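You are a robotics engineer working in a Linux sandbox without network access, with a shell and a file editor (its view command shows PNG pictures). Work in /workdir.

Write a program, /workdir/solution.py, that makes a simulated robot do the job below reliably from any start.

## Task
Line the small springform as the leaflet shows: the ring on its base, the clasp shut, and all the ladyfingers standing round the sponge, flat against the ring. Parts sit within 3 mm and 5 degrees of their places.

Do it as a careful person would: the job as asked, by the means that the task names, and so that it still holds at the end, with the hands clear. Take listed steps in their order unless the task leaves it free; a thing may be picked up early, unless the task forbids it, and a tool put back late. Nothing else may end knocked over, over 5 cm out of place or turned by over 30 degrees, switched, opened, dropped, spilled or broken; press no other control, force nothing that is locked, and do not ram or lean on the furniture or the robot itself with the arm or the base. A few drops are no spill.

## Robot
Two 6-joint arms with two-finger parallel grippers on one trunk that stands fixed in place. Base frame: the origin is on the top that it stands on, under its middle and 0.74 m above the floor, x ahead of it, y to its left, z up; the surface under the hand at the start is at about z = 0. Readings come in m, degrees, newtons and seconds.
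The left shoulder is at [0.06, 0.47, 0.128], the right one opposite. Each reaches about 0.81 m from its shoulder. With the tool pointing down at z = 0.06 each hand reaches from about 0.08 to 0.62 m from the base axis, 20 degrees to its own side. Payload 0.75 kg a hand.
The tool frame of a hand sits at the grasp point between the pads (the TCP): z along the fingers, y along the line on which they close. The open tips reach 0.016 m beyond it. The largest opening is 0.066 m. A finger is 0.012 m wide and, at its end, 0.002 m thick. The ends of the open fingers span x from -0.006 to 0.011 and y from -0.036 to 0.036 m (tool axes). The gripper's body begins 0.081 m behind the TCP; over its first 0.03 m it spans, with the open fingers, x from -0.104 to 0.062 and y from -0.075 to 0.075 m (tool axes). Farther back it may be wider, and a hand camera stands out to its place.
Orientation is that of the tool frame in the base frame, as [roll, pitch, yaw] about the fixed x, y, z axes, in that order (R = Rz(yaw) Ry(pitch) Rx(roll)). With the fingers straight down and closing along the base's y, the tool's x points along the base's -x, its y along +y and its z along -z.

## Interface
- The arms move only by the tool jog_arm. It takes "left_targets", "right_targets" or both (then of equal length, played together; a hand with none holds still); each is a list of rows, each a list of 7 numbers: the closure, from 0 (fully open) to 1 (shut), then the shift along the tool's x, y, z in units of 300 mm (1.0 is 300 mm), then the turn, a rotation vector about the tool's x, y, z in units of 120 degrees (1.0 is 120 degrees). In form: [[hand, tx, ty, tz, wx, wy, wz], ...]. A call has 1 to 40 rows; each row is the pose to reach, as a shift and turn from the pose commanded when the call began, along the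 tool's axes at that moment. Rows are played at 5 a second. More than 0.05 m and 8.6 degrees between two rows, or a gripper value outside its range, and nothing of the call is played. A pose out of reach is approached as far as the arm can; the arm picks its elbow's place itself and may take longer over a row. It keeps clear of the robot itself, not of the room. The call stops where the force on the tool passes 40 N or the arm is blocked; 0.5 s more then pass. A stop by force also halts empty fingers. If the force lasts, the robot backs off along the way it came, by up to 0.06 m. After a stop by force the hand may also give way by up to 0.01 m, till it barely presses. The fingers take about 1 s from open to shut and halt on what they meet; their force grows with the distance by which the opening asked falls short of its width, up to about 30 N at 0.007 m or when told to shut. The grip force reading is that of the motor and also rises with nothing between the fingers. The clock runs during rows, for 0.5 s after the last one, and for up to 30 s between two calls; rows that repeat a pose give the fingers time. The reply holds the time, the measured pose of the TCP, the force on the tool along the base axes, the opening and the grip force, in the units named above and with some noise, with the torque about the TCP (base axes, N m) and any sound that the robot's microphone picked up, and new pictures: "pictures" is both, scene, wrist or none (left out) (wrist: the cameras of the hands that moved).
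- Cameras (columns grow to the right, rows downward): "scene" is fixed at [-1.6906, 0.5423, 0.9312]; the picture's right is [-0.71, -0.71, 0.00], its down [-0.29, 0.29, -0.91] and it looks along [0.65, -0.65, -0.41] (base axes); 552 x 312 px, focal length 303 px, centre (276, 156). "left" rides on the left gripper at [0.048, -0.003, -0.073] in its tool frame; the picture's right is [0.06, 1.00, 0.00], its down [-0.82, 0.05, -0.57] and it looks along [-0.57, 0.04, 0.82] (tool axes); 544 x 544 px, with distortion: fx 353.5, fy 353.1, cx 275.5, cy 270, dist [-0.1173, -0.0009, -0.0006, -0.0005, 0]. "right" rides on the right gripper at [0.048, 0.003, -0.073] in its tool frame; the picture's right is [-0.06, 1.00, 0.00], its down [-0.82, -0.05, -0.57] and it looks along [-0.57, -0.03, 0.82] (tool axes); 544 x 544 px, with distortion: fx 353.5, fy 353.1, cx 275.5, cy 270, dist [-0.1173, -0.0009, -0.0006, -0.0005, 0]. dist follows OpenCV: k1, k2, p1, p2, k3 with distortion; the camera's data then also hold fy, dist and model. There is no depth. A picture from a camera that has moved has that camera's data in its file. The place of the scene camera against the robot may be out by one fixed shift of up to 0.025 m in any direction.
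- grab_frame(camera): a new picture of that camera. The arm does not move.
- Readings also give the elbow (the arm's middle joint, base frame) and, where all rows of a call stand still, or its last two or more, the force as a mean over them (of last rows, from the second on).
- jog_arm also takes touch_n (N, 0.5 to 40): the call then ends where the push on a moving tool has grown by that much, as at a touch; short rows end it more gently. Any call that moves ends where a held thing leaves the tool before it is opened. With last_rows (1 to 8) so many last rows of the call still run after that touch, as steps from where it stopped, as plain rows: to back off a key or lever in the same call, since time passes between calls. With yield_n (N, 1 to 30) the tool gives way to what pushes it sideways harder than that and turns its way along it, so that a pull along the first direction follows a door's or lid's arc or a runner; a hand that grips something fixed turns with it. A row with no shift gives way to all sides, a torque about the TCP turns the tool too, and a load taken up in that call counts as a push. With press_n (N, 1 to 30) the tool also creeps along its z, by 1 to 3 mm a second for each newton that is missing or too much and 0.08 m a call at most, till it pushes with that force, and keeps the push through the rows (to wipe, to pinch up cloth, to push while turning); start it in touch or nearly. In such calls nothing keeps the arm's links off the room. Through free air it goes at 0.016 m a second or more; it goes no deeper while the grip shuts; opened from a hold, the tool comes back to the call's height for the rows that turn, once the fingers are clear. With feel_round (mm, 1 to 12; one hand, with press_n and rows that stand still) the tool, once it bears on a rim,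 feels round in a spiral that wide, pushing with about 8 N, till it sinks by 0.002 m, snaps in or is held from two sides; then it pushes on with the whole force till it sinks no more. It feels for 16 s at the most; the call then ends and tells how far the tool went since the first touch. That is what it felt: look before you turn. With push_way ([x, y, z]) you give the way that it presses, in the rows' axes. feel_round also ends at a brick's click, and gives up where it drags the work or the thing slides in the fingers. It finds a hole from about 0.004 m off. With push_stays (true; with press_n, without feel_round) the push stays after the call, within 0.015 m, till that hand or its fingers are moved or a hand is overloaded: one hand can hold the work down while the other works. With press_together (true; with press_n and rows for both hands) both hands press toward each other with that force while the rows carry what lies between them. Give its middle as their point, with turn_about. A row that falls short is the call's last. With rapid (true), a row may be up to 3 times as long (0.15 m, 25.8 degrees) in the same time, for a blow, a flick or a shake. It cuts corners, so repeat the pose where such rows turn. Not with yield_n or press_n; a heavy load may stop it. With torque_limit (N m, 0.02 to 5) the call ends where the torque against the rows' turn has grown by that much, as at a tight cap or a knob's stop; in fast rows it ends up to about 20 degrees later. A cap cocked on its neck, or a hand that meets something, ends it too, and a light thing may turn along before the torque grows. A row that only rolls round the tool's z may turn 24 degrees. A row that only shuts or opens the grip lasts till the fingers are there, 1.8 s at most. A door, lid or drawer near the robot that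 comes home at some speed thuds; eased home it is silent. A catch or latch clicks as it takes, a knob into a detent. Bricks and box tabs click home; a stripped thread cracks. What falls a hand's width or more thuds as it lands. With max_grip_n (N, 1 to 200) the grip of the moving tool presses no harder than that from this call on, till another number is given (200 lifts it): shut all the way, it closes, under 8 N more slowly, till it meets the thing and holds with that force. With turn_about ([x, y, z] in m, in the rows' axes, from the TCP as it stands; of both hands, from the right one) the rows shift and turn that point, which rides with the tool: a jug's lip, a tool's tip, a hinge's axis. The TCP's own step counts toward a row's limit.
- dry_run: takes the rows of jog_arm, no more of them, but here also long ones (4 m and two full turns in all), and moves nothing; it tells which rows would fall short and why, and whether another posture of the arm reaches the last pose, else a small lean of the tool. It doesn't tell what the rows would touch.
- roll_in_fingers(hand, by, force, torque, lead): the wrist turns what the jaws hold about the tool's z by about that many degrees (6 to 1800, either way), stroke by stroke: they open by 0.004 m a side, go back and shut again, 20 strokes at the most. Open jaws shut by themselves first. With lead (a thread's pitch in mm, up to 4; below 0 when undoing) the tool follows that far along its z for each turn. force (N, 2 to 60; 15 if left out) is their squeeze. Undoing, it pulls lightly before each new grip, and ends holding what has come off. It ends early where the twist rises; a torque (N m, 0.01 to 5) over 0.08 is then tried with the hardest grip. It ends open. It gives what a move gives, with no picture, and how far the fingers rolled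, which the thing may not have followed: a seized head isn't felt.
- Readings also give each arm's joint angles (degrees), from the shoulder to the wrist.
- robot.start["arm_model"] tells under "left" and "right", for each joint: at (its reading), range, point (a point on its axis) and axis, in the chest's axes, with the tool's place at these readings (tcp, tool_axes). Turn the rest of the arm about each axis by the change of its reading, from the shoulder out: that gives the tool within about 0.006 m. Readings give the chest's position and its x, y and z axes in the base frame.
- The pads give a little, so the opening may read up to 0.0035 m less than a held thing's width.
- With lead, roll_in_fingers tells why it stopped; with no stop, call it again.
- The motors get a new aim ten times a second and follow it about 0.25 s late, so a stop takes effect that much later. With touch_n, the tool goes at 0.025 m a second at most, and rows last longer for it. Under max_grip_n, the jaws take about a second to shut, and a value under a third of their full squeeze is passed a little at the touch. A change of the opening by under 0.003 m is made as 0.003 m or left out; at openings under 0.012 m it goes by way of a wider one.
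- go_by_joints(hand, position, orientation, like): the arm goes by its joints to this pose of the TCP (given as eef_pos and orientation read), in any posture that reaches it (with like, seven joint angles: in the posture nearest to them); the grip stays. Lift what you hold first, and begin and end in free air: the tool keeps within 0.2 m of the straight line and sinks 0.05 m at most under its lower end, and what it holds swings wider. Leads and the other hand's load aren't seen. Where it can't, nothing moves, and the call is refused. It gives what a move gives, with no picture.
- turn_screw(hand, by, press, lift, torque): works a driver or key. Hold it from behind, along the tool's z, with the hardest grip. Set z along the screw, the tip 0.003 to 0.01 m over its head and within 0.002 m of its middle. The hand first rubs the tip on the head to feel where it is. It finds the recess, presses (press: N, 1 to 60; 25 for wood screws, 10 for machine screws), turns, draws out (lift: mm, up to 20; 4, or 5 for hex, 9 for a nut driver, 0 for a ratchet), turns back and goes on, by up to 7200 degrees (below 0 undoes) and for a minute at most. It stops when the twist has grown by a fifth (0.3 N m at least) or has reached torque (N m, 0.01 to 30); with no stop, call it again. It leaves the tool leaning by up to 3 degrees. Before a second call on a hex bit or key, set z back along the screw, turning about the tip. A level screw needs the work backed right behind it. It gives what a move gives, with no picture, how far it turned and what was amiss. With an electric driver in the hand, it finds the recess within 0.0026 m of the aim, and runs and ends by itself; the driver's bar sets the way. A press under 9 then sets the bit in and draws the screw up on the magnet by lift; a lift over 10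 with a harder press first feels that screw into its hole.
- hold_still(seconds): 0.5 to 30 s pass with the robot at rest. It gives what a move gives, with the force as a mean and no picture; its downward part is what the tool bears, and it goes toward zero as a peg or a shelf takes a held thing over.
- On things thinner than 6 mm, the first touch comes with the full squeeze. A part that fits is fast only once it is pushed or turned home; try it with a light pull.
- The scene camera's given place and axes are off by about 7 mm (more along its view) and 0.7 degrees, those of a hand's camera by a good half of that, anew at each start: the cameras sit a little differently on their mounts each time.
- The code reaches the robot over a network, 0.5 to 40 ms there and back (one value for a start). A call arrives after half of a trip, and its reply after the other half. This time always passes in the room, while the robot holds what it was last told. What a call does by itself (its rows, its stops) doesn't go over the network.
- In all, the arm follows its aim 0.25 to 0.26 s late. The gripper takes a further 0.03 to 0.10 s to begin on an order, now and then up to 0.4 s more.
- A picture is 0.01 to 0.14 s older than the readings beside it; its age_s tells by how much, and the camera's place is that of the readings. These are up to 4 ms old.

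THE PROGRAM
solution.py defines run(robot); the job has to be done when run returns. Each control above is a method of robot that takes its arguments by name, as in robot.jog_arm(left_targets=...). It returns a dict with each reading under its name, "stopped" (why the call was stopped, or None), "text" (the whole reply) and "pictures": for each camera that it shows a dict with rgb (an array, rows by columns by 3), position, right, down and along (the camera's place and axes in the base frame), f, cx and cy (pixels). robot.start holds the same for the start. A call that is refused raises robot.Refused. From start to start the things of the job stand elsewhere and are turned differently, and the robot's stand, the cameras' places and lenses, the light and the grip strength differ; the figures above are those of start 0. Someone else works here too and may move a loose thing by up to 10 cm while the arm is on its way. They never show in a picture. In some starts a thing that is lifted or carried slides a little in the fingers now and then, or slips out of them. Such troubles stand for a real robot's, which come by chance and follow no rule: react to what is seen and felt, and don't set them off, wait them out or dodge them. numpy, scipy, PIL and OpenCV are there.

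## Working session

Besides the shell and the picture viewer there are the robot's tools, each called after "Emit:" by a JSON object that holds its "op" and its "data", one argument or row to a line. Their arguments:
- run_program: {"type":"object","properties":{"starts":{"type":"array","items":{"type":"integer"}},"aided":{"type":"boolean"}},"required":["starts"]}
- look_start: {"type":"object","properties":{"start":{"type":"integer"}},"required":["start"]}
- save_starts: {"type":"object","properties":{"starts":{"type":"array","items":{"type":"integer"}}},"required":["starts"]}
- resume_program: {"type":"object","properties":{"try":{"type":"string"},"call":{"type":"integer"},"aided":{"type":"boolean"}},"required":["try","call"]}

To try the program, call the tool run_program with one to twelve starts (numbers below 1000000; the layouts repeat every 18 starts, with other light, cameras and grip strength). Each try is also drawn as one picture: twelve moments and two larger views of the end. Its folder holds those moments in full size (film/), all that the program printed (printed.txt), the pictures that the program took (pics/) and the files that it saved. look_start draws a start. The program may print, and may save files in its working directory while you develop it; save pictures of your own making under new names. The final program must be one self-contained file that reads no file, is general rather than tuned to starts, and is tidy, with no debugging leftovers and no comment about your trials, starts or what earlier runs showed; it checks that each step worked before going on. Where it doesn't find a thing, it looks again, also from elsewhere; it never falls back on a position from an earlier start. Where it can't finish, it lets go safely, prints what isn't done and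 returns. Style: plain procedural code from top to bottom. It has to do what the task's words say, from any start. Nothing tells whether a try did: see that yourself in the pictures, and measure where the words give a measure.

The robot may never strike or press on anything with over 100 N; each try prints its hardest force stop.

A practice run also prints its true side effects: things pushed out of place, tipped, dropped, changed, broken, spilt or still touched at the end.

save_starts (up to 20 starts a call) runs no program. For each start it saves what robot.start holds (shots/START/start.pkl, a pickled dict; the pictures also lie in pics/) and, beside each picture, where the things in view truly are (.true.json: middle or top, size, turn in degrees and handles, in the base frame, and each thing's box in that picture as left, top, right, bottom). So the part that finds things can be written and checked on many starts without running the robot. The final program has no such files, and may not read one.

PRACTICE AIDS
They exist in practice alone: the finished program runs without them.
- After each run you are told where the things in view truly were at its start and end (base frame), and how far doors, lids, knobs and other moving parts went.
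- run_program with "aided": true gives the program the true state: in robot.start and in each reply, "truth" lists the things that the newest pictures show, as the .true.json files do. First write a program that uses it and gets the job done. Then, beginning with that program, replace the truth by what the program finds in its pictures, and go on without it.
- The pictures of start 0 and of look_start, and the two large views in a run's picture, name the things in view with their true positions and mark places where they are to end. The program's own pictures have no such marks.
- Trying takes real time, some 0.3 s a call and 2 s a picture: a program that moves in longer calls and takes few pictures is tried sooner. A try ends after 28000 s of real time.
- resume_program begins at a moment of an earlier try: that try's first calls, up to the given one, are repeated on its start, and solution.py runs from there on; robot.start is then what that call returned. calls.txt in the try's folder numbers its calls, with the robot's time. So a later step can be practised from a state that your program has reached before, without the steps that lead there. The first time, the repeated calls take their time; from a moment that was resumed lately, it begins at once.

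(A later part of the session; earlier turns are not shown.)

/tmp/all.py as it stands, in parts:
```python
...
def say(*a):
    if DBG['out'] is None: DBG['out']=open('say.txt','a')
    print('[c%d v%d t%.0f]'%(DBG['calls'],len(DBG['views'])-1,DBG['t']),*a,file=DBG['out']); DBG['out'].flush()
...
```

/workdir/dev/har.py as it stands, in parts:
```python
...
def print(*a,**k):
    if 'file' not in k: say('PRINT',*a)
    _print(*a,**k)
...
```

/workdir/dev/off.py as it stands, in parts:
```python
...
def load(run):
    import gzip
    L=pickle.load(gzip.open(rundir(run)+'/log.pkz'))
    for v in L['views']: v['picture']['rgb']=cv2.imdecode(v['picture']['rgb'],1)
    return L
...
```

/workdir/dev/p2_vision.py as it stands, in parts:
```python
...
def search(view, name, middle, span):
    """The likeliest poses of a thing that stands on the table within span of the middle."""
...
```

```bash
cd /workdir/dev; cat p5_line.py; cat x7.py mk.py dbg.py har.py ed.py
```

```text
# ---------------------------------------------------------------- the ladyfingers

def slot_pose(name, inward=0.0, aside=0.0):
    """A ladyfinger's place in the ring's frame: x along the wall, y toward the sponge."""
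    middle = apply(relative("base", "ring"), (0, 0, FLOOR_TOP + BISCUIT_HALF[2]))
    azimuth = SLOTS[BISCUITS.index(name)] + aside / SLOT_RADIUS
    return flat(*middle, azimuth) @ flat(SLOT_RADIUS - inward, 0, 0, np.pi / 2)


def handy(frame, hold):
    """Of the two tool poses that hold a ladyfinger standing there, the one that turns the wrist less."""
    holds = [frame @ flat(0, 0, 0, yaw) @ hold for yaw in (0, np.pi)]
    return min(holds, key=lambda tool: tool[0, 0] + 0.2 * tool[1, 0] - 3 * in_reach("right", tool, 6))


def biscuit_grip(frame):
    return handy(frame, pinch(0, 0, BISCUIT_GRIP_HEIGHT, 0))


def grip_gently(robot, name):
    """Shut to a hair over a ladyfinger's thickness, then onto it: met at speed, it would break."""
    gap = 11.3
    for _ in range(6):
        grip(robot, "right", gap, rows=1)
        if 10.5 < width["right"] < 11.95:
            grip(robot, "right", width["right"] - 3.5, BISCUIT_FORCE, rows=1)
            attach(name, "right", relative(name, "right"), (1.2, 1, 1), (1.5, 2.5, 2))
            return
        gap += 0.5 * (11.3 - width["right"])
        grip(robot, "right", 17, rows=1)
    raise Trouble("the fingers did not close as asked")


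def see_held(robot, name, least_slide=0.4):
    view, held = look(robot, "right"), relative(name, "right")
    guesses = [("right", held, (slide, least_slide, slide), (least_slide, 2 * slide, least_slide))
               for slide in (least_slide, 3, 8)]
    need(best_of(view, name, guesses), name + " has slipped")
    return view


def take_biscuit(robot, name):
    opening["right"] = 26
    travel(robot, "right", raised(biscuit_grip(place_of(name)), 45))
    loosen("rack", (1.5, 1.5, 0), (0, 0, 0.5))
    for height in (22, 0):
        view = look(robot, "right")
        if not fit(view, "rack"):
            find(robot, "right", "rack")
            raise Trouble("the rack has been moved")
        need(fit(view, name), name + " is not where it was")
        opening["right"] = 26 if height else 20
        move(robot, "right", raised(biscuit_grip(place_of(name)), height), 8)
    grip_gently(robot, name)
    rise(robot, "right", CARRYING_HEIGHT)
    see_held(robot, name, 1.3)


def carry_to(robot, name, frame, stride):
    held = relative(name, "right")
    move(robot, "right", handy(place_of("ring") @ frame, inverse(held)), stride, apply(held, (0, 0, -30)))


def foot_miss(name):
    """How far a ladyfinger's foot lies beside its place, and how it is turned against it."""
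    frame = inverse(slot_pose(name)) @ relative(name, "ring")
    return apply(frame, (0, 0, -BISCUIT_HALF[2]))[:2], wrap(2 * heading(frame)) / 2


def in_place(name, mm, degrees):
    shift, turn = foot_miss(name)
    return np.linalg.norm(shift) < mm and np.hypot(turn, lean(relative(name, "ring"))) < degrees * DEG


def lower_biscuit(robot, name):
    """Come down over the sponge, then outward into the row, so that no neighbour is pushed inward."""
    room = 0 if name in (BISCUITS[0], BISCUITS[-1]) else 2
    rise(robot, "right", CARRYING_HEIGHT)
    loosen("ring", (0.5, 0.5, 0), 0)
    for height, inward, aside in ((92, 7, 1), (42, 6, 1), (25, 0.7, 0.5)):
        carry_to(robot, name, raised(slot_pose(name, inward, aside * room), height), 20 if height > 60 else 6)
        if not see_pan(see_held(robot, name), 1 if height > 60 else 0.1) and height > 30:
            del parent["lever"]
            raise Trouble("the pan has been moved")


def see_standing(view, name):
    """Find a ladyfinger at its place in the pan: upright, leaning a little, or lying against the sponge."""
    shift, turn = foot_miss(name)
    upright = slot_pose(name) @ flat(*shift.clip(-3, 3), 0, np.clip(turn, -0.1, 0.1))
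    guesses = [("ring", upright, (1.5, 1, 0.3), (1, 0.3, 3)),
               ("ring", upright @ pose((0, 4, 0), (-8 * DEG, 0, 0)), (2, 2, 1), (3, 3, 6)),
               ("ring", upright @ pose((0, 10, -1.5), (-20 * DEG, 0, 0)), (3, 1, 1), (2, 6, 8))]
    return best_of(view, name, guesses, share=0.7)


def stand_biscuit(robot, name):
    """Line the foot up just over the pan's floor and set it down; if it slides aside, do so again more lightly."""
    depth = 1.2
    for _ in range(4):
        for height in (7, 4):
            carry_to(robot, name, raised(slot_pose(name), height), 6)
            see_pan(see_held(robot, name))
            check(name)
            if in_place(name, 1.2, 2.5):
                break
        carry_to(robot, name, raised(slot_pose(name), -depth), 4)
        if in_place(name, 1.4, 3):
            break
        depth = np.clip((slot_pose(name) - relative(name, "ring"))[2, 3], -2, depth)
    attach(name, "ring", relative(name, "ring"), 1, 2)
    grip(robot, "right", 20, BISCUIT_FORCE)
    rise(robot, "right", CRUISING_HEIGHT)
    view = look(robot, "right")
    see_pan(view)
    need(see_standing(view, name), name + " is not seen in the pan")
    check(name)


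def regrip_biscuit(robot, name):
    """Take a ladyfinger in the pan again; on the way the inner finger sweeps it upright."""
    shift, turn = foot_miss(name)
    upright = place_of("ring") @ slot_pose(name) @ flat(np.clip(shift[0], -3, 3), 0)
    opening["right"] = 48
    travel(robot, "right", raised(biscuit_grip(upright @ flat(0, 15)), 45))
    for gap in (48, 40, 32, 24, 17):
        opening["right"] = gap
        move(robot, "right", biscuit_grip(upright @ flat(0, gap / 2 - 8.5)), 6)
    attach(name, None, upright, 1, 1)
    grip_gently(robot, name)


def check(name):
    pass


def place_biscuit(robot, name):
    if "lever" not in parent or not pan_is_handy():
        ready_pan(robot)
    if parent[name] == "ring":
        regrip_biscuit(robot, name)
    else:
        if parent[name] == "rack":
            take_biscuit(robot, name)
        lower_biscuit(robot, name)
    stand_biscuit(robot, name)
    need(in_place(name, 2.1, 4), name + " is not at its place")


def check_lining(robot):
    for frame in viewpoints("right", spot("base") + (0, 0, 50), 220, (0, -70)):
        view = look_from(robot, "right", frame)
        see_pan(view, 1)
        fit(view, "lever", 0.8, 24)
        for name in BISCUITS:
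            see_standing(view, name)
    for name in BISCUITS:
        check(name)


# ---------------------------------------------------------------- the whole job

def back_off(robot):
    """After a mishap, free the fingers of what they are not meant to hold, and lift both hands."""
    for hand in HANDS:
        spread[INDEX[hand], INDEX[hand]] += (0.1 * ARM_SIGMA) ** 2
        if not held_by(hand) and opening[hand] < 18:
            grip(robot, hand, width[hand] + 12)
        rise(robot, hand, safe_height(hand))


def persist(robot, step, *details):
    for _ in range(4):
        try:
            back_off(robot)
            step(robot, *details)
            return True
        except (Trouble, robot.Refused) as trouble:
            print("Trying again:", trouble)
            if "slip" in str(trouble) or "stopped" in str(trouble):
                mishap(robot)
    return False


def run(robot):
    begin(robot)
    steps = [(set_ring_on_base,), (shut_clasp,), (ready_pan,)] + [(place_biscuit, name) for name in BISCUITS]
    for step in steps + [(check_lining,)]:
        if not persist(robot, *step) and (len(step) == 1 or held_by("right")):
            break

def mishap(robot):
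    hand='left' if held_by('left') else 'right'
    if not held_by(hand): return
    look(robot,hand); say('MISHAP',hand,width,squeeze,opening)
    if squeeze[hand]>2.5 and width[hand]>max(0.8,opening[hand]+0.6) or not held_by(hand): return
    p=spot(hand)*(1,1,0); attach(held_by(hand),None,flat(0,0,-200),1,1)
    for f in viewpoints(hand,p,280,(0,70,-70)): look_from(robot,hand,f); tell('ring','base','ladyfinger')
    raise RuntimeError('dropped')
"""mk.py [exp.py|-|final] [run call]"""
import sys,glob,pickle,gzip,base64,zlib
src=''.join(open(f).read() for f in sorted(glob.glob('/workdir/dev/p[0-9]_*.py')))
a=sys.argv[1:]
if a[:1]==['final']: src=src.rstrip()+'\n'
else:
    src+=open('/workdir/dev/dbg.py').read()+open('/workdir/dev/har.py').read()
    if a and a[0]!='-': src+=open(a[0]).read()
    if len(a)>1:
        L=pickle.load(gzip.open(glob.glob('/workdir/runs/'+(a[1].replace('.','_start') if '.' in a[1] else a[1]+'*'))[0]+'/log.pkz')); c=[c for c in L['calls'] if c['no']==int(a[2])+1][0]
        src+='\nSNAPNO=%s\nSNAP=%r\n'%(a[2],base64.b64encode(zlib.compress(pickle.dumps(c['snap']))))
compile(src,'s','exec'); open('/workdir/solution.py','w').write(src)

# ================= development hooks (not part of the final program)
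import pickle as _pk, sys as _sys, time as _time, os as _os, traceback as _tb
np.set_printoptions(precision=2,suppress=True,linewidth=220)
DBG=dict(views=[],fits=[],calls=0,t=0,out=None,truth=None)
def say(*a):
    if DBG['out'] is None: DBG['out']=open('say.txt','a')
    print('[c%d v%d t%.0f]'%(DBG['calls'],len(DBG['views'])-1,DBG['t']),*a,file=DBG['out']); DBG['out'].flush()
def six(F):
    t=twist(F); return '(%.1f %.1f %.1f | %.1f %.1f %.1f)'%(*t[:3],*(t[3:]/DEG))
def desc(F): return '(%.1f %.1f %.1f yaw %.1f lean %.1f)'%(*F[:3,3],heading(F)/DEG,lean(F)/DEG)
def snapshot(): return dict(mem=remember(),tabs={k:dict(globals()[k]) for k in ('joints','width','squeeze','opening','aim','sag','mount','last_look')})
def restore(s):
    recall(s['mem'])
    for k,v in s['tabs'].items(): globals()[k].clear(); globals()[k].update(v)
_view_of=view_of
def view_of(picture,hand):
    v=_view_of(picture,hand)
    DBG['views'].append(dict(picture=picture,hand=hand,fits=[],call=DBG['calls'],truth=DBG['truth'],tool=tool_pose(hand),snap=snapshot()))
    return v
_fit=fit
def fit(view,name,*a,**k):
    loc={}
    def prof(frame,ev,arg):
        if ev=='return' and frame.f_code is _fit.__code__: loc.update(frame.f_locals)
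        return prof
    def tr(frame,ev,arg):
        if frame.f_code is _fit.__code__: frame.f_trace_lines=False; return prof
    p0=visible_edges(view,name)[0]; F0=in_camera(view,name)
    rec=DBG['views'][-1]
    if not rec['fits']: rec['snap']=snapshot()
    _sys.settrace(tr)
    try: ok=_fit(view,name,*a,**k)
    finally: _sys.settrace(None)
    f=dict(name=name,ok=ok,p0=p0,args=(a,k))
    if 'miss' in loc and len(loc['pixels'])==len(loc['miss']):
        good=loc['found']&(np.abs(loc['miss'])<1.3); f.update(p=loc['pixels'],good=good,place=place_of(name),rel=relative(name,parent[name]),parent=parent[name])
        say('  fit',name,'OK' if ok else 'FAIL','n%d q%.2f chi%.0f'%(len(good),good.mean(),loc['pull']@loc['doubt']@loc['pull']),'d%.1f'%np.linalg.norm((inverse(F0)@in_camera(view,name))[:3,3]),(six if parent[name] in HANDS else desc)(relative(name,parent[name])),parent[name] or '')
    else: say('  fit',name,'unseen',len(p0))
    rec['fits'].append(f); rec['tool']=tool_pose(view['hand'])
    return ok
def overlay(rec,k=1.0,marks=True):
    im=cv2.resize(rec['picture']['rgb'][:,:,::-1],None,fx=k,fy=k,interpolation=cv2.INTER_AREA if k<1 else cv2.INTER_CUBIC)
    for f in rec['fits'] if marks else []:
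        if 'p' in f:
            for p,g in zip(f['p'],f['good']): cv2.circle(im,tuple(int(x) for x in ((p+.5)*k-.5)*16),14,((0,255,0) if f['ok'] else (0,255,255)) if g else (0,0,255),-1,cv2.LINE_AA,4)
        if not f['ok']:
            for p in f['p0']: cv2.circle(im,tuple(int(x) for x in ((p+.5)*k-.5)*16),10,(255,0,255),-1,cv2.LINE_AA,4)
    return im

class Spy:
    def __init__(s,r): s.r=r; s.start=r.start; s.Refused=r.Refused; s.calls=[]; DBG['truth']=r.start.get('truth')
    def __getattr__(s,n):
        def f(**k):
            s.calls.append(dict(n=n,k=k,snap=snapshot(),no=DBG['calls']+1))
            r=getattr(s.r,n)(**k); DBG['calls']+=1; DBG['t']=r.get('time',DBG['t'])
            if r.get('truth'): DBG['truth']=r['truth']
            s.calls[-1]['r']={a:b for a,b in r.items() if a!='pictures'}
            if n!='grab_frame':
                DBG['last']=r
                x=[l for l in r['text'].split('\n') if not l.startswith(('time','left_','right_','chest')) and 'joints allow' not in l]
                if x or r['stopped']: say('!!',r['stopped'],x)
            return r
        return f
_move=move
def move(robot,hand,goal,*a,**k):
    try: _move(robot,hand,goal,*a,**k)
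    finally:
        T=tool_pose(hand); tip=k.get('tip',(0,0,FINGERTIP)); r=DBG.get('last',robot.start)
        say('move',hand,goal[:3,3].round(1),'yaw %.0f'%(wrap(heading(goal)+np.pi)/DEG),'err',(apply(T,tip)-apply(goal,tip)).round(1),(twist(T@inverse(goal))[3:]/DEG).round(1),'F',r[hand+'_ft_force'],'w %.1f'%width[hand])
_grip=grip
def grip(robot,hand,*a,**k):
    _grip(robot,hand,*a,**k); r=DBG['last']; say('grip',hand,a,k,'w %.1f'%width[hand],'f',r[hand+'_finger_force'],'F',r[hand+'_ft_force'])
def tell(*names):
    say('   TRUTH',*['%s %s y%.0f %s;'%(t['name'].split()[-1],[round(x*1000) for x in t['centre']],t.get('yaw',0),t.get('tilt',t.get('now'))) for t in DBG['truth'] or [] if t['name'].split()[-1] in names])
def check(name):
    O=inverse(flat(*spot('base')[:2],0,heading(place_of('ring')))); F=O@place_of(name); T=DBG['truth'] or []; msg=''
    for t in T: DBG[t['name']]=t
    az=bearing(F[:3,3]); ax=flat(0,0,0,-az)[:3,:3]@F[:3,2]
    if T and 'small pan base' in DBG:
        yaw=DBG['small pan ring']['yaw']*DEG
        R=inverse(flat(*np.array(DBG['small pan base']['centre'][:2])*1000,0,yaw)); B=[(apply(R,np.array(t['centre'])*1000),t) for t in T if t['name']=='ladyfinger']
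        if B: p,t=min(B,key=lambda b:np.linalg.norm(b[0]-F[:3,3])); msg='TRUE r %.1f az %.1f z %.0f tilt %s yaw %.1f dtool %.1f %.1f'%(np.hypot(*p[:2]),bearing(p)/DEG,p[2],t['tilt'],wrap(2*(t['yaw']*DEG-yaw-bearing(p)-np.pi/2))/2/DEG,*((p-F[:3,3])@(O@tool_pose('right'))[:3,:2]))
    say('   CHECK',name,'r %.1f az %.1f z %.1f out %.1f tang %.1f yaw %.1f'%(np.hypot(*F[:2,3]),az/DEG,F[2,3],ax[0]/DEG,ax[1]/DEG,wrap(2*(heading(F)-az-np.pi/2))/2/DEG),msg)
_print=print
def print(*a,**k):
    if 'file' not in k: say('PRINT',*a)
    _print(*a,**k)
_run=globals().get('run')
def run(robot):
    spy=Spy(robot)
    try:
        if 'SNAP' in globals():
            import base64,zlib; restore(_pk.loads(zlib.decompress(base64.b64decode(SNAP)))); take_readings(robot.start) if robot.start.get('left_eef_pos') else 0; DBG['calls']=SNAPNO
        globals().get('experiment',_run)(spy)
    except Exception: say(_tb.format_exc()); _print(_tb.format_exc()[-600:])
    spy.calls.append(dict(n='end',snap=snapshot(),no=DBG['calls']+1))
    for rec in DBG['views']:
        rec['picture']=dict(rec['picture'],rgb=cv2.imencode('.png',rec['picture']['rgb'])[1])
    import gzip
    with gzip.open('log.pkz','wb',1) as f: _pk.dump(dict(views=DBG['views'],calls=spy.calls),f)
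def edit(f,*pairs):
    s=open(f).read()
    for a,b in zip(pairs[::2],pairs[1::2]):
        if isinstance(a,tuple):
            i=s.index(a[0]); j=s.index(a[1],i+1) if a[1] else len(s); s=s[:i]+b+s[j:]
        else:
            assert s.count(a)==1,(f,s.count(a),a); s=s.replace(a,b)
    open(f,'w').write(s)
```

```bash
cd /workdir/dev; cat ev.py hist.py sm.py crop.py off.py sv.py; ls ../runs; ls ../runs/024_start8
```

```text
"""ev.py runprefix: troubles and the true errors at the last check"""
import sys,glob,re,numpy as np
for d in sorted(glob.glob('/workdir/runs/%s*'%sys.argv[1].replace('.','_start')),key=lambda d:int(d.split('start')[-1])):
    S=open(d+'/say.txt').read().split('\n'); out=[]; last={}
    for l in S:
        if 'PRINT' in l: out.append(re.sub(r' t\d+\] PRINT( Trying again:)?',']',l).replace('ladyfinger ','L'))
        if 'Traceback' in l: out.append('CRASH')
        if 'heard' in l and 'click' not in l: out.append(l[:70])
        m=re.search(r'CHECK ladyfinger (\d+) r (\S+) az (\S+) .* yaw (\S+) TRUE r (\S+) az (\S+) z (\S+) tilt (\S+)(?: yaw (\S+))?',l)
        if m: last[int(m[1])]=[float(x or 0) for x in m.groups()[1:]]
    msg=''
    if last:
        k=np.array(sorted(last)); A=np.array([last[i] for i in k]); w=lambda a:(a+180)%360-180
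        daz=w(A[:,4]-15-30*k); e=np.hypot(A[:,3]-55.2,daz*0.963)
        msg='n%d r %.1f..%.1f daz %.1f..%.1f (est bias %.1f) maxerr %.1f tilt %d yaw %.1f'%(len(k),A[:,3].min(),A[:,3].max(),daz.min(),daz.max(),np.mean(w(A[:,4]-A[:,1])),e.max(),A[:,6].max(),np.abs(A[:,7]+daz).max())
    print(d.split('/')[-1],msg,*out,sep=' | ')
import sys,re,collections
for run in sys.argv[1:]:
    H=collections.defaultdict(list)
    for l in open('/workdir/runs/%s/say.txt'%run.replace('.','_start')):
        m=re.search(r'CHECK ladyfinger (\d+) r (\S+) az (\S+) z (\S+).* yaw (\S+) TRUE r (\S+) az (\S+) z (\S+)',l)
        if m:
            k=int(m[1]); w=lambda a:(float(a)-15-30*k+180)%360-180
            H[k].append(('h' if float(m[8])>50 else '')+'%.1f/%.1f'%(w(m[3]),w(m[7]))+('' if float(m[8])>50 else '(r%.0f)'%float(m[6])))
    print(run,*['L%d '%k+' '.join(H[k][-3:]) for k in H],sep=' | ')
"""sm.py ncols scale height run:i,j,a-b ... [nomarks] [gamma]"""
exec(open('/workdir/dev/off.py').read())
R=[];lab=[]
for a in sys.argv[4:]:
    if ':' not in a: continue
    run,ids=a.split(':'); V=load(run.replace('.','_start')+'/../'+run.replace('.','_start') if 0 else run)['views']
    for x in ids.split(','):
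        x=list(map(int,x.split('-')))
        for i in range(x[0],min(x[-1]+1,len(V))):
            if 'gamma' in sys.argv: V[i]['picture']['rgb']=(255*(V[i]['picture']['rgb']/255)**0.6).astype(np.uint8)
            R.append(V[i]); lab.append(f'{run}:{i}')
show(R,int(sys.argv[1]),float(sys.argv[2]),int(sys.argv[3]),'nomarks' not in sys.argv,lab)
"""crop.py ncols size run:i[:name] ..."""
exec(open('/workdir/dev/off.py').read())
ims=[]; S=int(sys.argv[2]); Ls={}
for a in sys.argv[3:]:
    run,i,*nm=a.split(':'); L=Ls.setdefault(run,None) or load(run); Ls[run]=L; r=L['views'][int(i)]
    F=[f for f in r['fits'] if 'p' in f and (nm[0] if nm else 'lady') in f['name']]
    P=np.vstack([f['p'] for f in F]); c=(P.min(0)+P.max(0))/2; s=max(np.ptp(P,axis=0).max()*0.62,30); k=S/2/s
    M=np.array([[k,0,S/2-k*c[0]],[0,k,S/2-k*c[1]]]); im=cv2.warpAffine(r['picture']['rgb'][:,:,::-1],M,(S,S),flags=cv2.INTER_CUBIC)
    im=(255*(im/255)**0.7).astype(np.uint8)
    for f in F:
        for p,g in zip(f['p'],f['good']): cv2.circle(im,tuple(int(round(x)) for x in M@np.r_[p,1]),1,(0,255,0) if g else (0,0,255),-1)
    cv2.putText(im,a,(3,S-5),0,0.45,(0,255,255)); ims.append(im)
sheet(ims,int(sys.argv[1]),'/workdir/pics/a.png')
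import sys,pickle,glob,time,os
src=''.join(open(f).read() for f in sorted(glob.glob('/workdir/dev/p[0-9]_*.py')))+open('/workdir/dev/dbg.py').read()
open('/tmp/all.py','w').write(src)
exec(compile(src,'/tmp/all.py','exec'))
DBG['out']=sys.stdout
from plot import sheet,panel
def show(recs,n=4,k=0.75,H=544,marks=True,labels=None):
    ims=[]
    for i,r in enumerate(recs):
        im=overlay(r,k,marks)[:int(H*k)].copy(); cv2.putText(im,str(labels[i] if labels else i),(3,im.shape[0]-6),0,0.5,(0,255,255),1); ims.append(im)
    sheet(ims,n,'/workdir/pics/a.png')
def load(run):
    import gzip
    L=pickle.load(gzip.open(rundir(run)+'/log.pkz'))
    for v in L['views']: v['picture']['rgb']=cv2.imdecode(v['picture']['rgb'],1)
    return L
def rundir(run): return '/workdir/runs/'+run.replace('.','_start') if '.' in run else glob.glob(f'/workdir/runs/{run}*')[0]
def runs(*pre): return [os.path.basename(d).replace('_start','.') for p in pre for d in (sorted(glob.glob(f'/workdir/runs/{p}*')) if '.' not in p else [rundir(p)]) if os.path.exists(d+'/log.pkz')]
def mkview(r):
    view=dict(r['picture'],hand=r['hand'],image=r['picture']['rgb'].astype(np.float32)); view['clear']=clear_part(view)
    warmth = cv2.blur(view["image"] @ np.float32(WARMER), (5, 1)); view["grain"] = 0.74 * np.median(np.abs(warmth[2:] - warmth[:-2])) + 0.05
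    DBG['views'].append(dict(r,fits=[])); return view
def after(L,r): return [c for c in L['calls'] if c['no']==r['call']+1][0]['snap']
def quiet(): DBG['out']=open('/dev/null','w')
"""sv.py run ncols scale height [indices a-b] [nomarks]"""
exec(open('/workdir/dev/off.py').read())
V=load(sys.argv[1])['views']; I=[]
for a in sys.argv[5:]:
    if a[0].isdigit(): a=list(map(int,a.split('-'))); I+=range(a[0],min(a[-1]+1,len(V)))
I=I or range(len(V))
show([V[i] for i in I],int(sys.argv[2]),float(sys.argv[3]),int(sys.argv[4]),'nomarks' not in sys.argv,list(I))
002_start1
003_start0
004_start0
004_start4
005_start0
006_start0
007_start4
008_start4
009_start4
010_start4
011_start4
012_start0
012_start1
012_start10
012_start2
012_start3
012_start5
013_start2
014_start2
015_start2
016_start2
017_start2
018_start2
019_start2
020_start2
020_start4
020_start6
020_start7
020_start8
020_start9
021_start2
022_start0
022_start1
022_start3
022_start4
022_start5
022_start6
022_start7
022_start8
023_start7
024_start1
024_start10
024_start11
024_start12
024_start13
024_start14
024_start15
024_start7
024_start8
024_start9
calls.txt
film
film.png
log.pkz
pics
printed.txt
say.txt
solution.py
```

```bash
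cd /workdir/runs; grep -n -B12 -A6 "crash" 024_start8/say.txt | cut -c1-220 | head -60; grep -h "grip right" 024_start*/say.txt | awk '{print $6,$7,$10,$11,$12,$13}' | head -5
```

```text
238-[c142 v48 t210]   fit base OK n134 q0.96 chi1 d2.2 (173.6 -65.2 -0.0 yaw -87.2 lean 0.0) 
239-[c142 v48 t210]   fit ring OK n175 q0.97 chi2 d0.4 (0.7 -0.9 2.8 yaw -67.0 lean 0.2) base
240-[c142 v48 t210]   fit ring OK n175 q0.97 chi0 d0.2 (0.8 -0.9 2.8 yaw -64.5 lean 0.2) base
241-[c142 v48 t210]   fit lever OK n32 q0.75 chi7 d1.1 (12.0 -67.7 28.0 yaw -179.5 lean 0.0) ring
242-[c143 v48 t212] move right [ 282.1 -121.3  133. ] yaw 10 err [-0.6 -0.3  1.9] [ 0.3 -0.2  0. ] F [5.7, 9.7, 1.2] w 26.0
243-[c144 v49 t212]   fit rack OK n273 q0.93 chi6 d1.0 (319.4 -205.4 -0.0 yaw -79.8 lean 0.0) 
244-[c144 v49 t212]   fit ladyfinger 1 OK n51 q0.92 chi0 d0.1 (-90.1 -28.0 52.0 yaw 90.0 lean 0.2) rack
245-[c145 v49 t214] move right [ 279.9 -120.9  110. ] yaw 10 err [ 0.6  1.8 -0.6] [ 0.2  0.4 -0. ] F [0.9, 0.6, 3.2] w 26.0
246-[c146 v50 t214]   fit rack OK n247 q0.91 chi1 d0.4 (319.3 -205.4 -0.0 yaw -79.8 lean 0.0) 
247-[c146 v50 t214]   fit ladyfinger 1 OK n65 q0.92 chi0 d0.1 (-90.2 -28.0 52.0 yaw 89.9 lean 0.3) rack
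248-[c147 v50 t216] move right [ 280. -121.   88.] yaw 10 err [-1.  -0.8  0.3] [0.1 0.4 0. ] F [-0.1, 2.8, 3.6] w 20.1
249-[c148 v50 t217] grip right (11.3,) {'rows': 1} w 11.1 f 0.0 F [0.9, 1.4, 3.0]
250:[c149 v50 t217] !! None ['heard: crash']
251-[c149 v50 t217] grip right (7.6, 8) {'rows': 1} w 3.9 f 8.3 F [-1.5, -0.5, 1.5]
252-[c150 v50 t218] !! stopped in row 1 (right hand): the held thing left the tool; the commanded pose is now the measured one ['stopped in row 1 (right hand): the held thing left the tool; the commanded pose is now the 
253-[c150 v50 t218] move right [ 279.  -122.1  178. ] yaw 10 err [ -0.4  -1.1 -91.1] [-0.4  0.2  0. ] F [-1.1, -2.3, 0.1] w 7.1
254-[c150 v50 t218] PRINT Trying again: the right arm was stopped: stopped in row 1 (right hand): the held thing left the tool; the commanded pose is now the measured one
255-[c151 v51 t218] MISHAP right {'left': 17.7, 'right': 7.1000000000000005} {'left': 0.1, 'right': 0.0} {'left': 18, 'right': 7.6}
256-[c152 v51 t219] move right [ 278.7 -123.2  135. ] yaw 10 err [-0.1 -0.2 -1.2] [-0.4  0.4  0.1] F [-0.7, -0.9, -5.4] w 7.1
(11.3,) {'rows': 11.1 f 0.1 F
(7.6, 8) w 9.0 f 10.1
(20, 8) 20.1 f 0.1 F
(11.3,) {'rows': 11.4 f 0.0 F
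(7.9, 8) w 9.3 f 7.3
```

```bash
cd /workdir/runs; python3 - <<'E'
import glob,re,numpy as np
R=[]
for d in sorted(glob.glob('02[0-4]_*')):
    S=[l for l in open(d+'/say.txt') if 'grip right' in l or 'crash' in l]
    for a,b in zip(S,S[1:]):
        m=re.search(r'grip right \(([\d.]+), 8\).* w (\S+) f (\S+)',b); m0=re.search(r'grip right \(([\d.]+),\).* w (\S+) f (\S+)',a)
        if m and m0 and float(m[1])<12:
            t0=re.search(r' t(\d+)',a)[1]
            R.append([float(x) for x in (m0[1],m0[2],m0[3],m[1],m[2],m[3])]+[d])
import collections
H=collections.defaultdict(list)
for r in R: H[r[-1]].append('%.1f/%.1f/%.0f'%(r[1],r[4],r[5]))
for k in H: print(k,*H[k])
print(len(R))
E
grep -n "^14[789]\|^150" 024_start8/calls.txt | cut -c1-250
```

```text
021_start2 11.0/9.0/11 11.0/9.0/10 11.0/9.0/10 11.0/9.0/9 11.0/9.0/10 11.2/9.0/10 11.2/9.0/9 11.0/9.0/10 11.0/9.0/10 11.0/9.0/9 11.0/9.2/10 11.0/9.0/10
022_start0 11.0/9.4/7 11.3/9.2/8 11.2/9.2/8 11.2/9.2/9 11.0/9.2/10
022_start3 11.1/9.1/10 11.1/9.1/10 11.2/9.2/9 11.4/9.2/7 11.3/9.2/8 11.2/9.2/9 10.8/9.1/12 11.2/9.2/9 11.4/9.2/7 11.6/9.4/7 11.6/9.4/7 11.4/9.2/8
022_start4 10.9/9.2/10 11.2/9.2/8 11.6/9.2/7 11.6/9.2/7 11.6/9.2/7 11.6/9.2/6 11.6/9.2/6 11.6/9.2/6 10.9/9.2/11 11.2/9.2/10 11.6/9.2/7 11.6/9.2/8
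022_start5 11.1/9.1/10 11.1/9.1/9 11.2/9.2/9 11.1/9.1/9 11.4/9.2/8 11.6/9.4/7 11.3/9.2/8 11.3/9.2/9 11.6/9.4/7 11.7/9.4/6 11.1/9.1/10 11.1/9.1/9 11.1/9.1/9 11.1/9.1/9
022_start6 11.1/9.1/10 10.8/9.1/11 11.1/9.1/10 10.9/9.2/10 11.8/9.4/6 11.2/9.2/8
024_start1 11.1/9.0/10 11.4/9.3/7 11.7/9.3/7 10.8/9.0/11 11.4/9.3/8 11.1/9.3/10 11.4/9.3/8 11.1/9.0/9 11.4/9.3/8 11.1/9.0/9 11.4/9.3/8 11.1/9.3/9
024_start10 11.0/9.1/10 11.2/9.1/10 11.2/9.1/9 11.2/9.2/10 11.0/9.2/9 11.4/9.2/9 11.2/9.1/9 11.0/9.1/9 11.6/9.2/7 11.3/9.2/8 11.4/9.2/8 11.6/9.4/6
024_start12 11.0/9.1/9 11.0/9.1/9 11.4/9.1/8 10.8/9.1/10 11.2/9.1/8 11.4/9.1/7 10.8/9.1/10 11.0/9.1/9 10.8/9.1/10 11.0/9.1/9 11.0/9.1/9 11.4/9.1/7
024_start13 10.9/9.1/8 11.2/9.1/8 11.2/9.5/7 11.2/9.1/7 11.5/9.5/6 11.5/14.3/0
024_start14 10.9/9.0/14 10.9/9.0/12 10.9/9.0/12 10.9/9.0/11 11.8/9.0/10 11.2/9.0/10 11.2/9.3/11 11.2/13.4/0
024_start15 11.0/9.2/10 11.2/9.2/9 11.2/9.2/9 10.8/9.0/11 11.7/9.4/6
024_start7 10.9/9.3/10 11.2/9.0/9 11.5/9.3/8 11.2/9.0/9 10.9/9.0/11 11.8/9.3/6 11.5/9.3/8 11.2/9.0/9 11.2/9.0/8 11.2/9.3/9 11.2/9.0/10 11.2/9.3/9
024_start9 10.9/9.2/8 11.2/8.9/14 11.6/9.2/5 11.6/9.6/5 11.2/9.2/8 11.2/9.2/7 11.2/9.2/7 11.2/9.2/8 11.6/9.2/14 10.9/9.2/9 11.2/9.2/5 11.6/8.9/13
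140
147:147 215.8 s jog_arm
148:148 216.7 s jog_arm
149:149 217.4 s jog_arm
150:150 217.8 s jog_arm
```

```bash
cd /workdir/runs; for d in 013* 014* 015* 016* 017* 018* 019* 021*; do echo == $d; grep -E "grip|crash" $d/say.txt | cut -c1-110 | sed 's/F \[.*//' | head -24; done | head -150
```

```text
== 013_start2
[c109 v2 t147] grip right (0, 4) {} w 8.8 f 15.6 
[c121 v6 t160] grip right (22, 4) {} w 21.8 f 0.0 
[c129 v9 t170] grip right (0, 4) {} w 9.6 f 2.8 
[c141 v13 t184] grip right (22, 4) {} w 21.6 f 0.0 
[c149 v16 t193] grip right (0, 4) {} w 9.0 f 11.7 
[c161 v20 t207] grip right (22, 4) {} w 22.0 f 0.0 
== 014_start2
[c110 v-1 t148] !! None ['heard: crash']
== 015_start2
[c129 v-1 t181] !! None ['heard: crash']
[c153 v1 t220] !! None ['heard: crash']
[c164 v3 t234] !! None ['heard: crash']
[c175 v5 t249] !! None ['heard: crash']
[c185 v7 t261] !! stopped in row 4 (right hand): the held thing left the tool; the commanded pose is now the m
    t=DBG['t']; _grip(robot,'right',gap,f,rows); r=DBG['last']; return '%.1f/%.0f'%(width['right'],r['right_fi
  File "solution.py", line 307, in grip
    play(robot, hand, [aim[hand]] * rows, max_grip_n=force)
== 016_start2
[c114 v-1 t156] !! None ['heard: crash']
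[c183 v1 t286] !! None ['heard: crash']
[c198 v3 t308] !! stopped in row 4 (right hand): the held thing left the tool; the commanded pose is now the m
[c220 v5 t340] !! None ['heard: crash']
[c285 v7 t454] !! None ['heard: crash']
[c296 v9 t468] !! None ['heard: crash']
== 017_start2
[c109 v-1 t146] grip right (66, 200) {} w 66.0 f 0.1 
[c110 v-1 t151] !! None ['heard: crash']
== 018_start2
[c109 v-1 t146] !! None ['heard: crash']
== 019_start2
== 021_start2
[c109 v2 t146] grip right (17,) {'rows': 1} w 17.0 f 0.0 
[c110 v2 t146] grip right (11.3,) {'rows': 1} w 11.0 f 0.0 
[c111 v2 t148] grip right (7.5, 8) {'rows': 1} w 9.0 f 10.6 
[c123 v7 t160] grip right (20, 8) {} w 20.0 f 0.1 
[c131 v10 t168] grip right (17,) {'rows': 1} w 17.2 f 0.1 
[c132 v10 t169] grip right (11.3,) {'rows': 1} w 11.0 f 0.1 
[c133 v10 t170] grip right (7.5, 8) {'rows': 1} w 9.0 f 9.6 
[c145 v15 t182] grip right (20, 8) {} w 20.0 f 0.0 
[c153 v18 t191] grip right (17,) {'rows': 1} w 17.2 f 0.1 
[c154 v18 t192] grip right (11.3,) {'rows': 1} w 11.0 f 0.1 
[c155 v18 t193] grip right (7.5, 8) {'rows': 1} w 9.0 f 9.7 
[c167 v23 t205] grip right (20, 8) {} w 20.0 f 0.1 
[c175 v26 t214] grip right (17,) {'rows': 1} w 17.2 f 0.1 
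[c176 v26 t215] grip right (11.3,) {'rows': 1} w 11.0 f 0.0 
[c177 v26 t216] grip right (7.5, 8) {'rows': 1} w 9.0 f 9.4 
[c189 v31 t230] grip right (20, 8) {} w 20.0 f 0.1 
[c197 v34 t239] grip right (17,) {'rows': 1} w 17.2 f 0.1 
[c198 v34 t240] grip right (11.3,) {'rows': 1} w 11.0 f 0.0 
[c199 v34 t241] grip right (7.5, 8) {'rows': 1} w 9.0 f 10.1 
[c211 v39 t256] grip right (20, 8) {} w 20.2 f 0.0 
[c219 v42 t265] grip right (17,) {'rows': 1} w 17.2 f 0.1 
[c220 v42 t266] grip right (11.3,) {'rows': 1} w 11.2 f 0.0 
[c221 v42 t267] grip right (7.699999999999999, 8) {'rows': 1} w 9.0 f 9.8 
[c233 v47 t281] grip right (20, 8) {} w 20.2 f 0.0 
```

```bash
cd /workdir/runs; for s in 13 14 15; do echo == $s; grep -B9 -A7 "slipped\|left the tool" 024_start$s/say.txt | cut -c1-200 | head -24; done
```

```text
== 13
[c223 v81 t270]   fit rack OK n174 q0.95 chi1 d0.5 (280.8 -206.0 -0.1 yaw -93.6 lean 0.1) 
[c223 v81 t270]   fit ladyfinger 6 OK n65 q1.00 chi0 d0.1 (89.9 -28.1 52.0 yaw 90.3 lean 0.3) rack
[c224 v81 t272] move right [ 251.2 -294.3   87.9] yaw -3 err [0.4 0.5 0.6] [0.1 0.3 0. ] F [0.4, 1.2, 3.4] w 20.3
[c225 v81 t272] grip right (11.3,) {'rows': 1} w 11.5 f 0.1 F [1.2, 0.6, 2.7]
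[c226 v81 t274] grip right (8.0, 8) {'rows': 1} w 14.3 f 0.1 F [2.4, 0.5, 2.1]
[c227 v81 t276] move right [ 251.4 -294.4  178. ] yaw -4 err [ 0.5 -0.9 -0.1] [ 0.  -0.1 -0.2] F [0.3, -0.1, -4.8] w 9.1
[c228 v82 t276]   fit ladyfinger 6 FAIL n69 q0.38 chi22 d0.0 (4.1 0.1 34.8 | 0.4 179.7 -0.1) right
[c228 v82 t276]   fit ladyfinger 6 FAIL n71 q0.51 chi19 d0.0 (4.1 0.1 34.8 | 0.4 179.7 -0.1) right
[c228 v82 t276]   fit ladyfinger 6 FAIL n78 q0.37 chi14 d0.0 (4.1 0.1 34.8 | 0.4 179.7 -0.1) right
[c228 v82 t276] PRINT Trying again: ladyfinger 6 has slipped
[c229 v83 t276] MISHAP right {'left': 18.5, 'right': 9.1} {'left': 0.0, 'right': 0.1} {'left': 18, 'right': 8.0}
[c230 v83 t278] move right [ 157.4 -376.   149. ] yaw 42 err [-2.4  2.4  4.8] [ 1.1 -0.8  0.4] F [1.5, 2.4, 3.1] w 66.1
[c231 v84 t278]    TRUTH base [171, -77, 15] y-100 0; ring [170, -77, 29] y-128 0; ladyfinger [310, -300, 52] y176 0; ladyfinger [312, -264, 52] y176 0; ladyfinger [315, -228, 52] y176 0; ladyfinger [
[c232 v84 t281] move right [ 295.9 -411.6  149. ] yaw 112 err [ 1.3 -1.5 -4.5] [0.5 0.9 0. ] F [-5.1, 1.6, -2.3] w 66.1
[c233 v85 t281]    TRUTH base [171, -77, 15] y-100 0; ring [170, -77, 29] y-128 0; ladyfinger [310, -300, 52] y176 0; ladyfinger [312, -264, 52] y176 0; ladyfinger [315, -228, 52] y176 0; ladyfinger [
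[c234 v85 t286] move right [ 143.5 -233.6  149. ] yaw -28 err [-3.3  1.3 -3.7] [-0.1  0.6  0.3] F [0.0, -6.0, -2.1] w 66.1
[c235 v86 t286]    TRUTH base [171, -77, 15] y-100 0; ring [170, -77, 29] y-128 0; ladyfinger [310, -300, 52] y176 0; ladyfinger [312, -264, 52] y176 0; ladyfinger [315, -228, 52] y176 0; ladyfinger [
--
    step(robot, *details)
    ~~~~^^^^^^^^^^^^^^^^^
  File "solution.py", line 1197, in place_biscuit
    take_biscuit(robot, name)
    ~~~~~~~~~~~~^^^^^^^^^^^^^
  File "solution.py", line 1109, in take_biscuit
== 14
[c260 v96 t346]   fit rack OK n180 q0.87 chi2 d0.3 (359.7 -212.2 -0.1 yaw -61.4 lean 0.0) 
[c260 v96 t346]   fit ladyfinger 8 OK n72 q1.00 chi0 d0.1 (-54.0 27.9 52.1 yaw 89.9 lean 0.4) rack
[c261 v96 t348] move right [ 362.  -149.5   87.9] yaw 28 err [-0.4  1.8  0.1] [-0.2 -0.1 -0. ] F [0.4, 1.1, 3.6] w 19.2
[c262 v96 t349] grip right (11.3,) {'rows': 1} w 11.2 f 0.0 F [2.2, 1.4, 2.3]
[c263 v96 t350] grip right (7.699999999999999, 8) {'rows': 1} w 13.4 f 0.0 F [-0.8, -2.0, 2.0]
[c264 v96 t353] move right [ 361.2 -148.3  178. ] yaw 29 err [-1.2 -0.1 -0.9] [0.1 0.3 0.1] F [3.4, 3.2, -2.1] w 7.4
[c265 v97 t353]   fit ladyfinger 8 FAIL n70 q0.37 chi8 d0.0 (3.8 -1.2 34.9 | -0.4 179.9 -0.4) right
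[c265 v97 t353]   fit ladyfinger 8 FAIL n68 q0.29 chi4 d0.0 (3.8 -1.2 34.9 | -0.4 179.9 -0.4) right
[c265 v97 t353]   fit ladyfinger 8 FAIL n75 q0.31 chi8 d0.0 (3.8 -1.2 34.9 | -0.4 179.9 -0.4) right
[c265 v97 t353] PRINT Trying again: ladyfinger 8 has slipped
[c266 v98 t353] MISHAP right {'left': 17.9, 'right': 7.4} {'left': 0.0, 'right': 0.2} {'left': 18, 'right': 7.699999999999999}
[c267 v98 t355] move right [ 272.  -236.9  149.2] yaw 47 err [ 0.9 -0.2  4.8] [ 0.4 -0.6  0. ] F [5.2, 5.0, 2.1] w 65.9
[c268 v99 t355]    TRUTH base [199, -65, 15] y143 0; ring [199, -65, 29] y-142 0; ladyfinger [433, -283, 52] y-152 0; ladyfinger [416, -251, 52] y-152 0; ladyfinger [400, -220, 52] y-152 0; ladyfinger
[c269 v99 t358] move right [ 413.3 -261.   149.2] yaw 117 err [ 0.4 -1.9 -4.5] [-0.4  0.2  0.2] F [-9.4, -2.5, -1.2] w 65.9
[c270 v100 t358]    TRUTH base [199, -65, 15] y143 0; ring [199, -65, 29] y-142 0; ladyfinger [433, -283, 52] y-152 0; ladyfinger [416, -251, 52] y-152 0; ladyfinger [400, -220, 52] y-152 0; ladyfinge
[c271 v100 t363] move right [246.4 -95.9 149.2] yaw -23 err [-2.7  1.1 -0.8] [-0.2  0.6 -0.3] F [-1.7, -7.6, -0.7] w 65.9
[c272 v101 t363]    TRUTH base [199, -65, 15] y143 0; ring [199, -65, 29] y-142 0; ladyfinger [433, -283, 52] y-152 0; ladyfinger [416, -251, 52] y-152 0; ladyfinger [400, -220, 52] y-152 0; ladyfinge
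--
    step(robot, *details)
    ~~~~^^^^^^^^^^^^^^^^^
  File "solution.py", line 1197, in place_biscuit
    take_biscuit(robot, name)
    ~~~~~~~~~~~~^^^^^^^^^^^^^
  File "solution.py", line 1109, in take_biscuit
== 15
[c225 v83 t301] move right [ 282.3 -266.3  132.9] yaw -2 err [ 0.7 -0.3  2.9] [ 0.7 -0.8  0.1] F [6.3, 5.5, 0.6] w 25.9
[c226 v84 t301]   fit rack OK n224 q0.92 chi2 d1.9 (307.7 -214.5 -0.1 yaw -91.6 lean 0.1) 
[c226 v84 t301]   fit ladyfinger 5 OK n53 q1.00 chi0 d0.1 (54.1 -28.0 52.0 yaw 90.1 lean 0.2) rack
[c227 v84 t303] move right [ 282.1 -267.9  109.9] yaw -2 err [ 0.2 -0.2  0.3] [-0.  -0.1 -1.1] F [0.4, -0.1, 3.2] w 25.9
[c228 v85 t303]   fit rack OK n198 q0.93 chi0 d0.2 (307.6 -214.4 -0.1 yaw -91.7 lean 0.1) 
[c228 v85 t303]   fit ladyfinger 5 OK n69 q1.00 chi0 d0.1 (54.1 -28.1 52.1 yaw 90.3 lean 0.3) rack
[c229 v85 t305] move right [ 282.1 -267.8   88. ] yaw -1 err [-0.1  0.3  1.5] [-0.4 -0.1 -0.2] F [1.1, 0.8, 3.8] w 20.7
[c230 v85 t306] grip right (11.3,) {'rows': 1} w 11.7 f 0.0 F [2.4, 1.4, 3.4]
[c231 v85 t307] grip right (8.200000000000001, 8) {'rows': 1} w 9.4 f 6.5 F [0.7, -0.5, 4.7]
[c232 v85 t309] !! stopped in row 5 (right hand): the held thing left the tool; the commanded pose is now the measured one ['stopped in row 5 (right hand): the held thing left the tool; the commanded 
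[c232 v85 t309] move right [ 281.4 -267.8  178. ] yaw -1 err [ -2.7  -1.  -40.9] [-0.2  0.4  0.3] F [2.4, 1.4, 1.2] w 7.4
[c232 v85 t309] PRINT Trying again: the right arm was stopped: stopped in row 5 (right hand): the held thing left the tool; the commanded pose is now the measured one
[c233 v86 t309] MISHAP right {'left': 17.6, 'right': 7.4} {'left': 0.1, 'right': 0.0} {'left': 18, 'right': 8.200000000000001}
[c234 v86 t311] move right [ 184.3 -350.6  149. ] yaw 43 err [-0.4  0.7  3.8] [ 0.4 -0.6  0.2] F [2.4, 3.6, 2.5] w 65.5
[c235 v87 t311]    TRUTH base [191, -61, 15] y-153 0; ring [190, -62, 29] y-132 0; ladyfinger [342, -316, 52] y176 0; ladyfinger [345, -280, 52] y176 0; ladyfinger [347, -244, 52] y176 0; ladyfinger [
[c236 v87 t314] move right [ 323.3 -385.8  149. ] yaw 113 err [ 0.2 -4.3 -4.4] [-0.   0.3 -0.4] F [-6.2, 0.4, -2.2] w 65.5
[c237 v88 t314]    TRUTH base [191, -61, 15] y-153 0; ring [190, -62, 29] y-132 0; ladyfinger [342, -316, 52] y176 0; ladyfinger [345, -280, 52] y176 0; ladyfinger [347, -244, 52] y176 0; ladyfinger [
[c238 v88 t319] move right [ 169.8 -207.9  149. ] yaw -27 err [-3.3  0.4 -1.9] [-0.5  0.9  0.1] F [0.0, -6.3, -1.0] w 65.5
[c239 v89 t319]    TRUTH base [191, -61, 15] y-153 0; ring [190, -62, 29] y-132 0; ladyfinger [342, -316, 52] y176 0; ladyfinger [345, -280, 52] y176 0; ladyfinger [347, -244, 52] y176 0; ladyfinger [
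--
    ~~~~^^^^^^^^^^^^^^^^^^^^^^^^^^^^^^^^^^^^^^^^^^^^^^^^^^^^^^^^^^^^^^^^^^^^^^^^
  File "solution.py", line 1310, in move
    try: _move(robot,hand,goal,*a,**k)
         ~~~~~^^^^^^^^^^^^^^^^^^^^^^^^
```

```bash
cd /workdir/dev; python3 - <<'E'
import glob,pickle,gzip,numpy as np
for d in sorted(glob.glob('/workdir/runs/02[1-4]_*/log.pkz')):
    L=pickle.load(gzip.open(d)); C=[c for c in L['calls'] if 'r' in c]; out=[]
    for i,c in enumerate(C):
        if c['n']=='jog_arm' and c['k'].get('max_grip_n')==8 and c['k']['right_targets'][0][0]>0.8:
            t=[x['r']['time'] for x in C[i-2:i+1]]
            out.append('%.1f,%.1f:%.1f>%.1f/%.0f'%(t[1]-t[0],t[2]-t[1],C[i-1]['r']['right_width']*1e3,c['r']['right_width']*1e3,c['r']['right_finger_force']))
    if out: print(d.split('/')[-2],*out)
E
```

```text
021_start2 0.9,1.3:11.0>9.0/11 0.9,0.7:11.0>9.0/10 0.9,1.3:11.0>9.0/10 0.9,1.3:11.0>9.0/9 0.9,1.3:11.0>9.0/10 1.2,0.7:11.2>9.0/10 0.9,1.2:11.2>9.0/9 1.0,1.2:11.0>9.0/10 0.9,0.7:11.0>9.0/10 0.9,1.3:11.0>9.0/9 1.0,1.2:11.0>9.2/10 0.9,1.2:11.0>9.0/10
022_start0 0.9,1.3:11.0>9.4/7 0.9,0.8:11.3>9.2/8 1.0,0.7:11.2>9.2/8 1.3,0.8:11.2>9.2/9 0.9,1.2:11.0>9.2/10
022_start3 0.9,1.3:11.1>9.1/10 1.0,0.7:11.1>9.1/10 0.9,1.2:11.2>9.2/9 0.9,1.3:11.4>9.2/7 1.0,0.7:11.3>9.2/8 0.9,1.3:11.2>9.2/9 0.9,0.7:10.8>9.1/12 0.9,1.2:11.2>9.2/9 0.9,1.2:11.4>9.2/7 0.9,1.2:11.6>9.4/7 1.0,0.7:11.6>9.4/7 1.0,0.7:11.4>9.2/8
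022_start4 0.9,1.3:10.9>9.2/10 0.9,0.8:11.2>9.2/8 0.9,0.7:11.6>9.2/7 0.9,0.7:11.6>9.2/7 0.9,1.2:11.6>9.2/7 0.9,0.7:11.6>9.2/6 0.9,1.2:11.6>9.2/6 0.9,1.2:11.6>9.2/6 0.9,1.3:10.9>9.2/11 0.9,1.2:11.2>9.2/10 0.9,0.7:11.6>9.2/7 0.9,1.3:11.6>9.2/8
022_start5 1.0,0.7:11.1>9.1/10 0.9,1.2:11.1>9.1/9 1.0,1.2:11.2>9.2/9 1.0,1.3:11.1>9.1/9 0.9,0.8:11.4>9.2/8 1.0,0.7:11.6>9.4/7 1.0,0.7:11.3>9.2/8 0.9,1.3:11.3>9.2/9 0.9,1.3:11.6>9.4/7 0.7,1.3:11.7>9.4/6 0.9,1.3:11.1>9.1/10 1.0,1.2:11.1>9.1/9 1.0,1.2:11.1>9.1/9 1.0,1.2:11.1>9.1/9
022_start6 0.9,1.3:11.1>9.1/10 0.9,0.7:10.8>9.1/11 0.9,0.7:11.1>9.1/10 0.9,1.3:10.9>9.2/10 0.9,1.2:11.8>9.4/6 0.9,1.2:11.2>9.2/8
024_start1 1.0,1.2:11.1>9.0/10 1.0,0.7:11.4>9.3/7 1.0,1.2:11.7>9.3/7 0.9,1.2:10.8>9.0/11 1.0,1.2:11.4>9.3/8 0.9,1.2:11.1>9.3/10 1.0,1.2:11.4>9.3/8 1.0,1.2:11.1>9.0/9 0.9,1.2:11.4>9.3/8 0.9,1.2:11.1>9.0/9 1.1,0.8:11.4>9.3/8 0.9,1.2:11.1>9.3/9
024_start10 0.9,1.3:11.0>9.1/10 0.9,1.3:11.2>9.1/10 0.9,0.7:11.2>9.1/9 0.9,1.3:11.2>9.2/10 0.9,0.7:11.0>9.2/9 0.9,1.3:11.4>9.2/9 0.9,0.7:11.2>9.1/9 0.9,0.7:11.0>9.1/9 0.9,1.3:11.6>9.2/7 0.9,0.7:11.3>9.2/8 0.9,1.2:11.4>9.2/8 0.9,0.7:11.6>9.4/6
024_start12 0.9,0.8:11.0>9.1/9 0.9,1.3:11.0>9.1/9 0.9,0.8:11.4>9.1/8 1.0,1.2:10.8>9.1/10 0.9,0.8:11.2>9.1/8 0.9,1.3:11.4>9.1/7 0.9,1.3:10.8>9.1/10 0.9,0.8:11.0>9.1/9 0.9,0.8:10.8>9.1/10 0.9,1.3:11.0>9.1/9 0.9,1.3:11.0>9.1/9 1.0,0.7:11.4>9.1/7
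024_start13 0.9,1.3:10.9>9.1/8 0.9,0.7:11.2>9.1/8 0.9,1.2:11.2>9.5/7 0.9,0.7:11.2>9.1/7 1.0,0.7:11.5>9.5/6 0.9,1.2:11.5>14.3/0
024_start14 0.9,1.3:10.9>9.0/14 0.9,1.3:10.9>9.0/12 0.9,1.3:10.9>9.0/12 0.9,1.4:10.9>9.0/11 1.0,1.3:11.8>9.0/10 1.0,1.2:11.2>9.0/10 0.9,1.3:11.2>9.3/11 1.0,1.2:11.2>13.4/0
024_start15 1.0,1.2:11.0>9.2/10 1.0,1.2:11.2>9.2/9 0.9,1.2:11.2>9.2/9 1.0,1.2:10.8>9.0/11 0.9,1.2:11.7>9.4/6
024_start7 0.9,1.3:10.9>9.3/10 0.9,0.7:11.2>9.0/9 1.0,0.7:11.5>9.3/8 1.0,1.2:11.2>9.0/9 1.0,1.2:10.9>9.0/11 1.0,0.7:11.8>9.3/6 0.9,0.7:11.5>9.3/8 0.9,1.3:11.2>9.0/9 1.0,0.7:11.2>9.0/8 1.0,0.7:11.2>9.3/9 0.9,1.2:11.2>9.0/10 0.9,1.2:11.2>9.3/9
024_start8 0.9,0.7:11.1>3.9/8
024_start9 0.9,0.8:10.9>9.2/8 0.9,1.2:11.2>8.9/14 0.9,1.2:11.6>9.2/5 0.9,1.6:11.6>9.6/5 0.9,1.2:11.2>9.2/8 0.9,0.7:11.2>9.2/7 0.9,1.2:11.2>9.2/7 1.0,0.7:11.2>9.2/8 1.0,1.6:11.6>9.2/14 1.0,0.7:10.9>9.2/9 0.9,1.3:11.2>9.2/5 0.9,1.3:11.6>8.9/13
```

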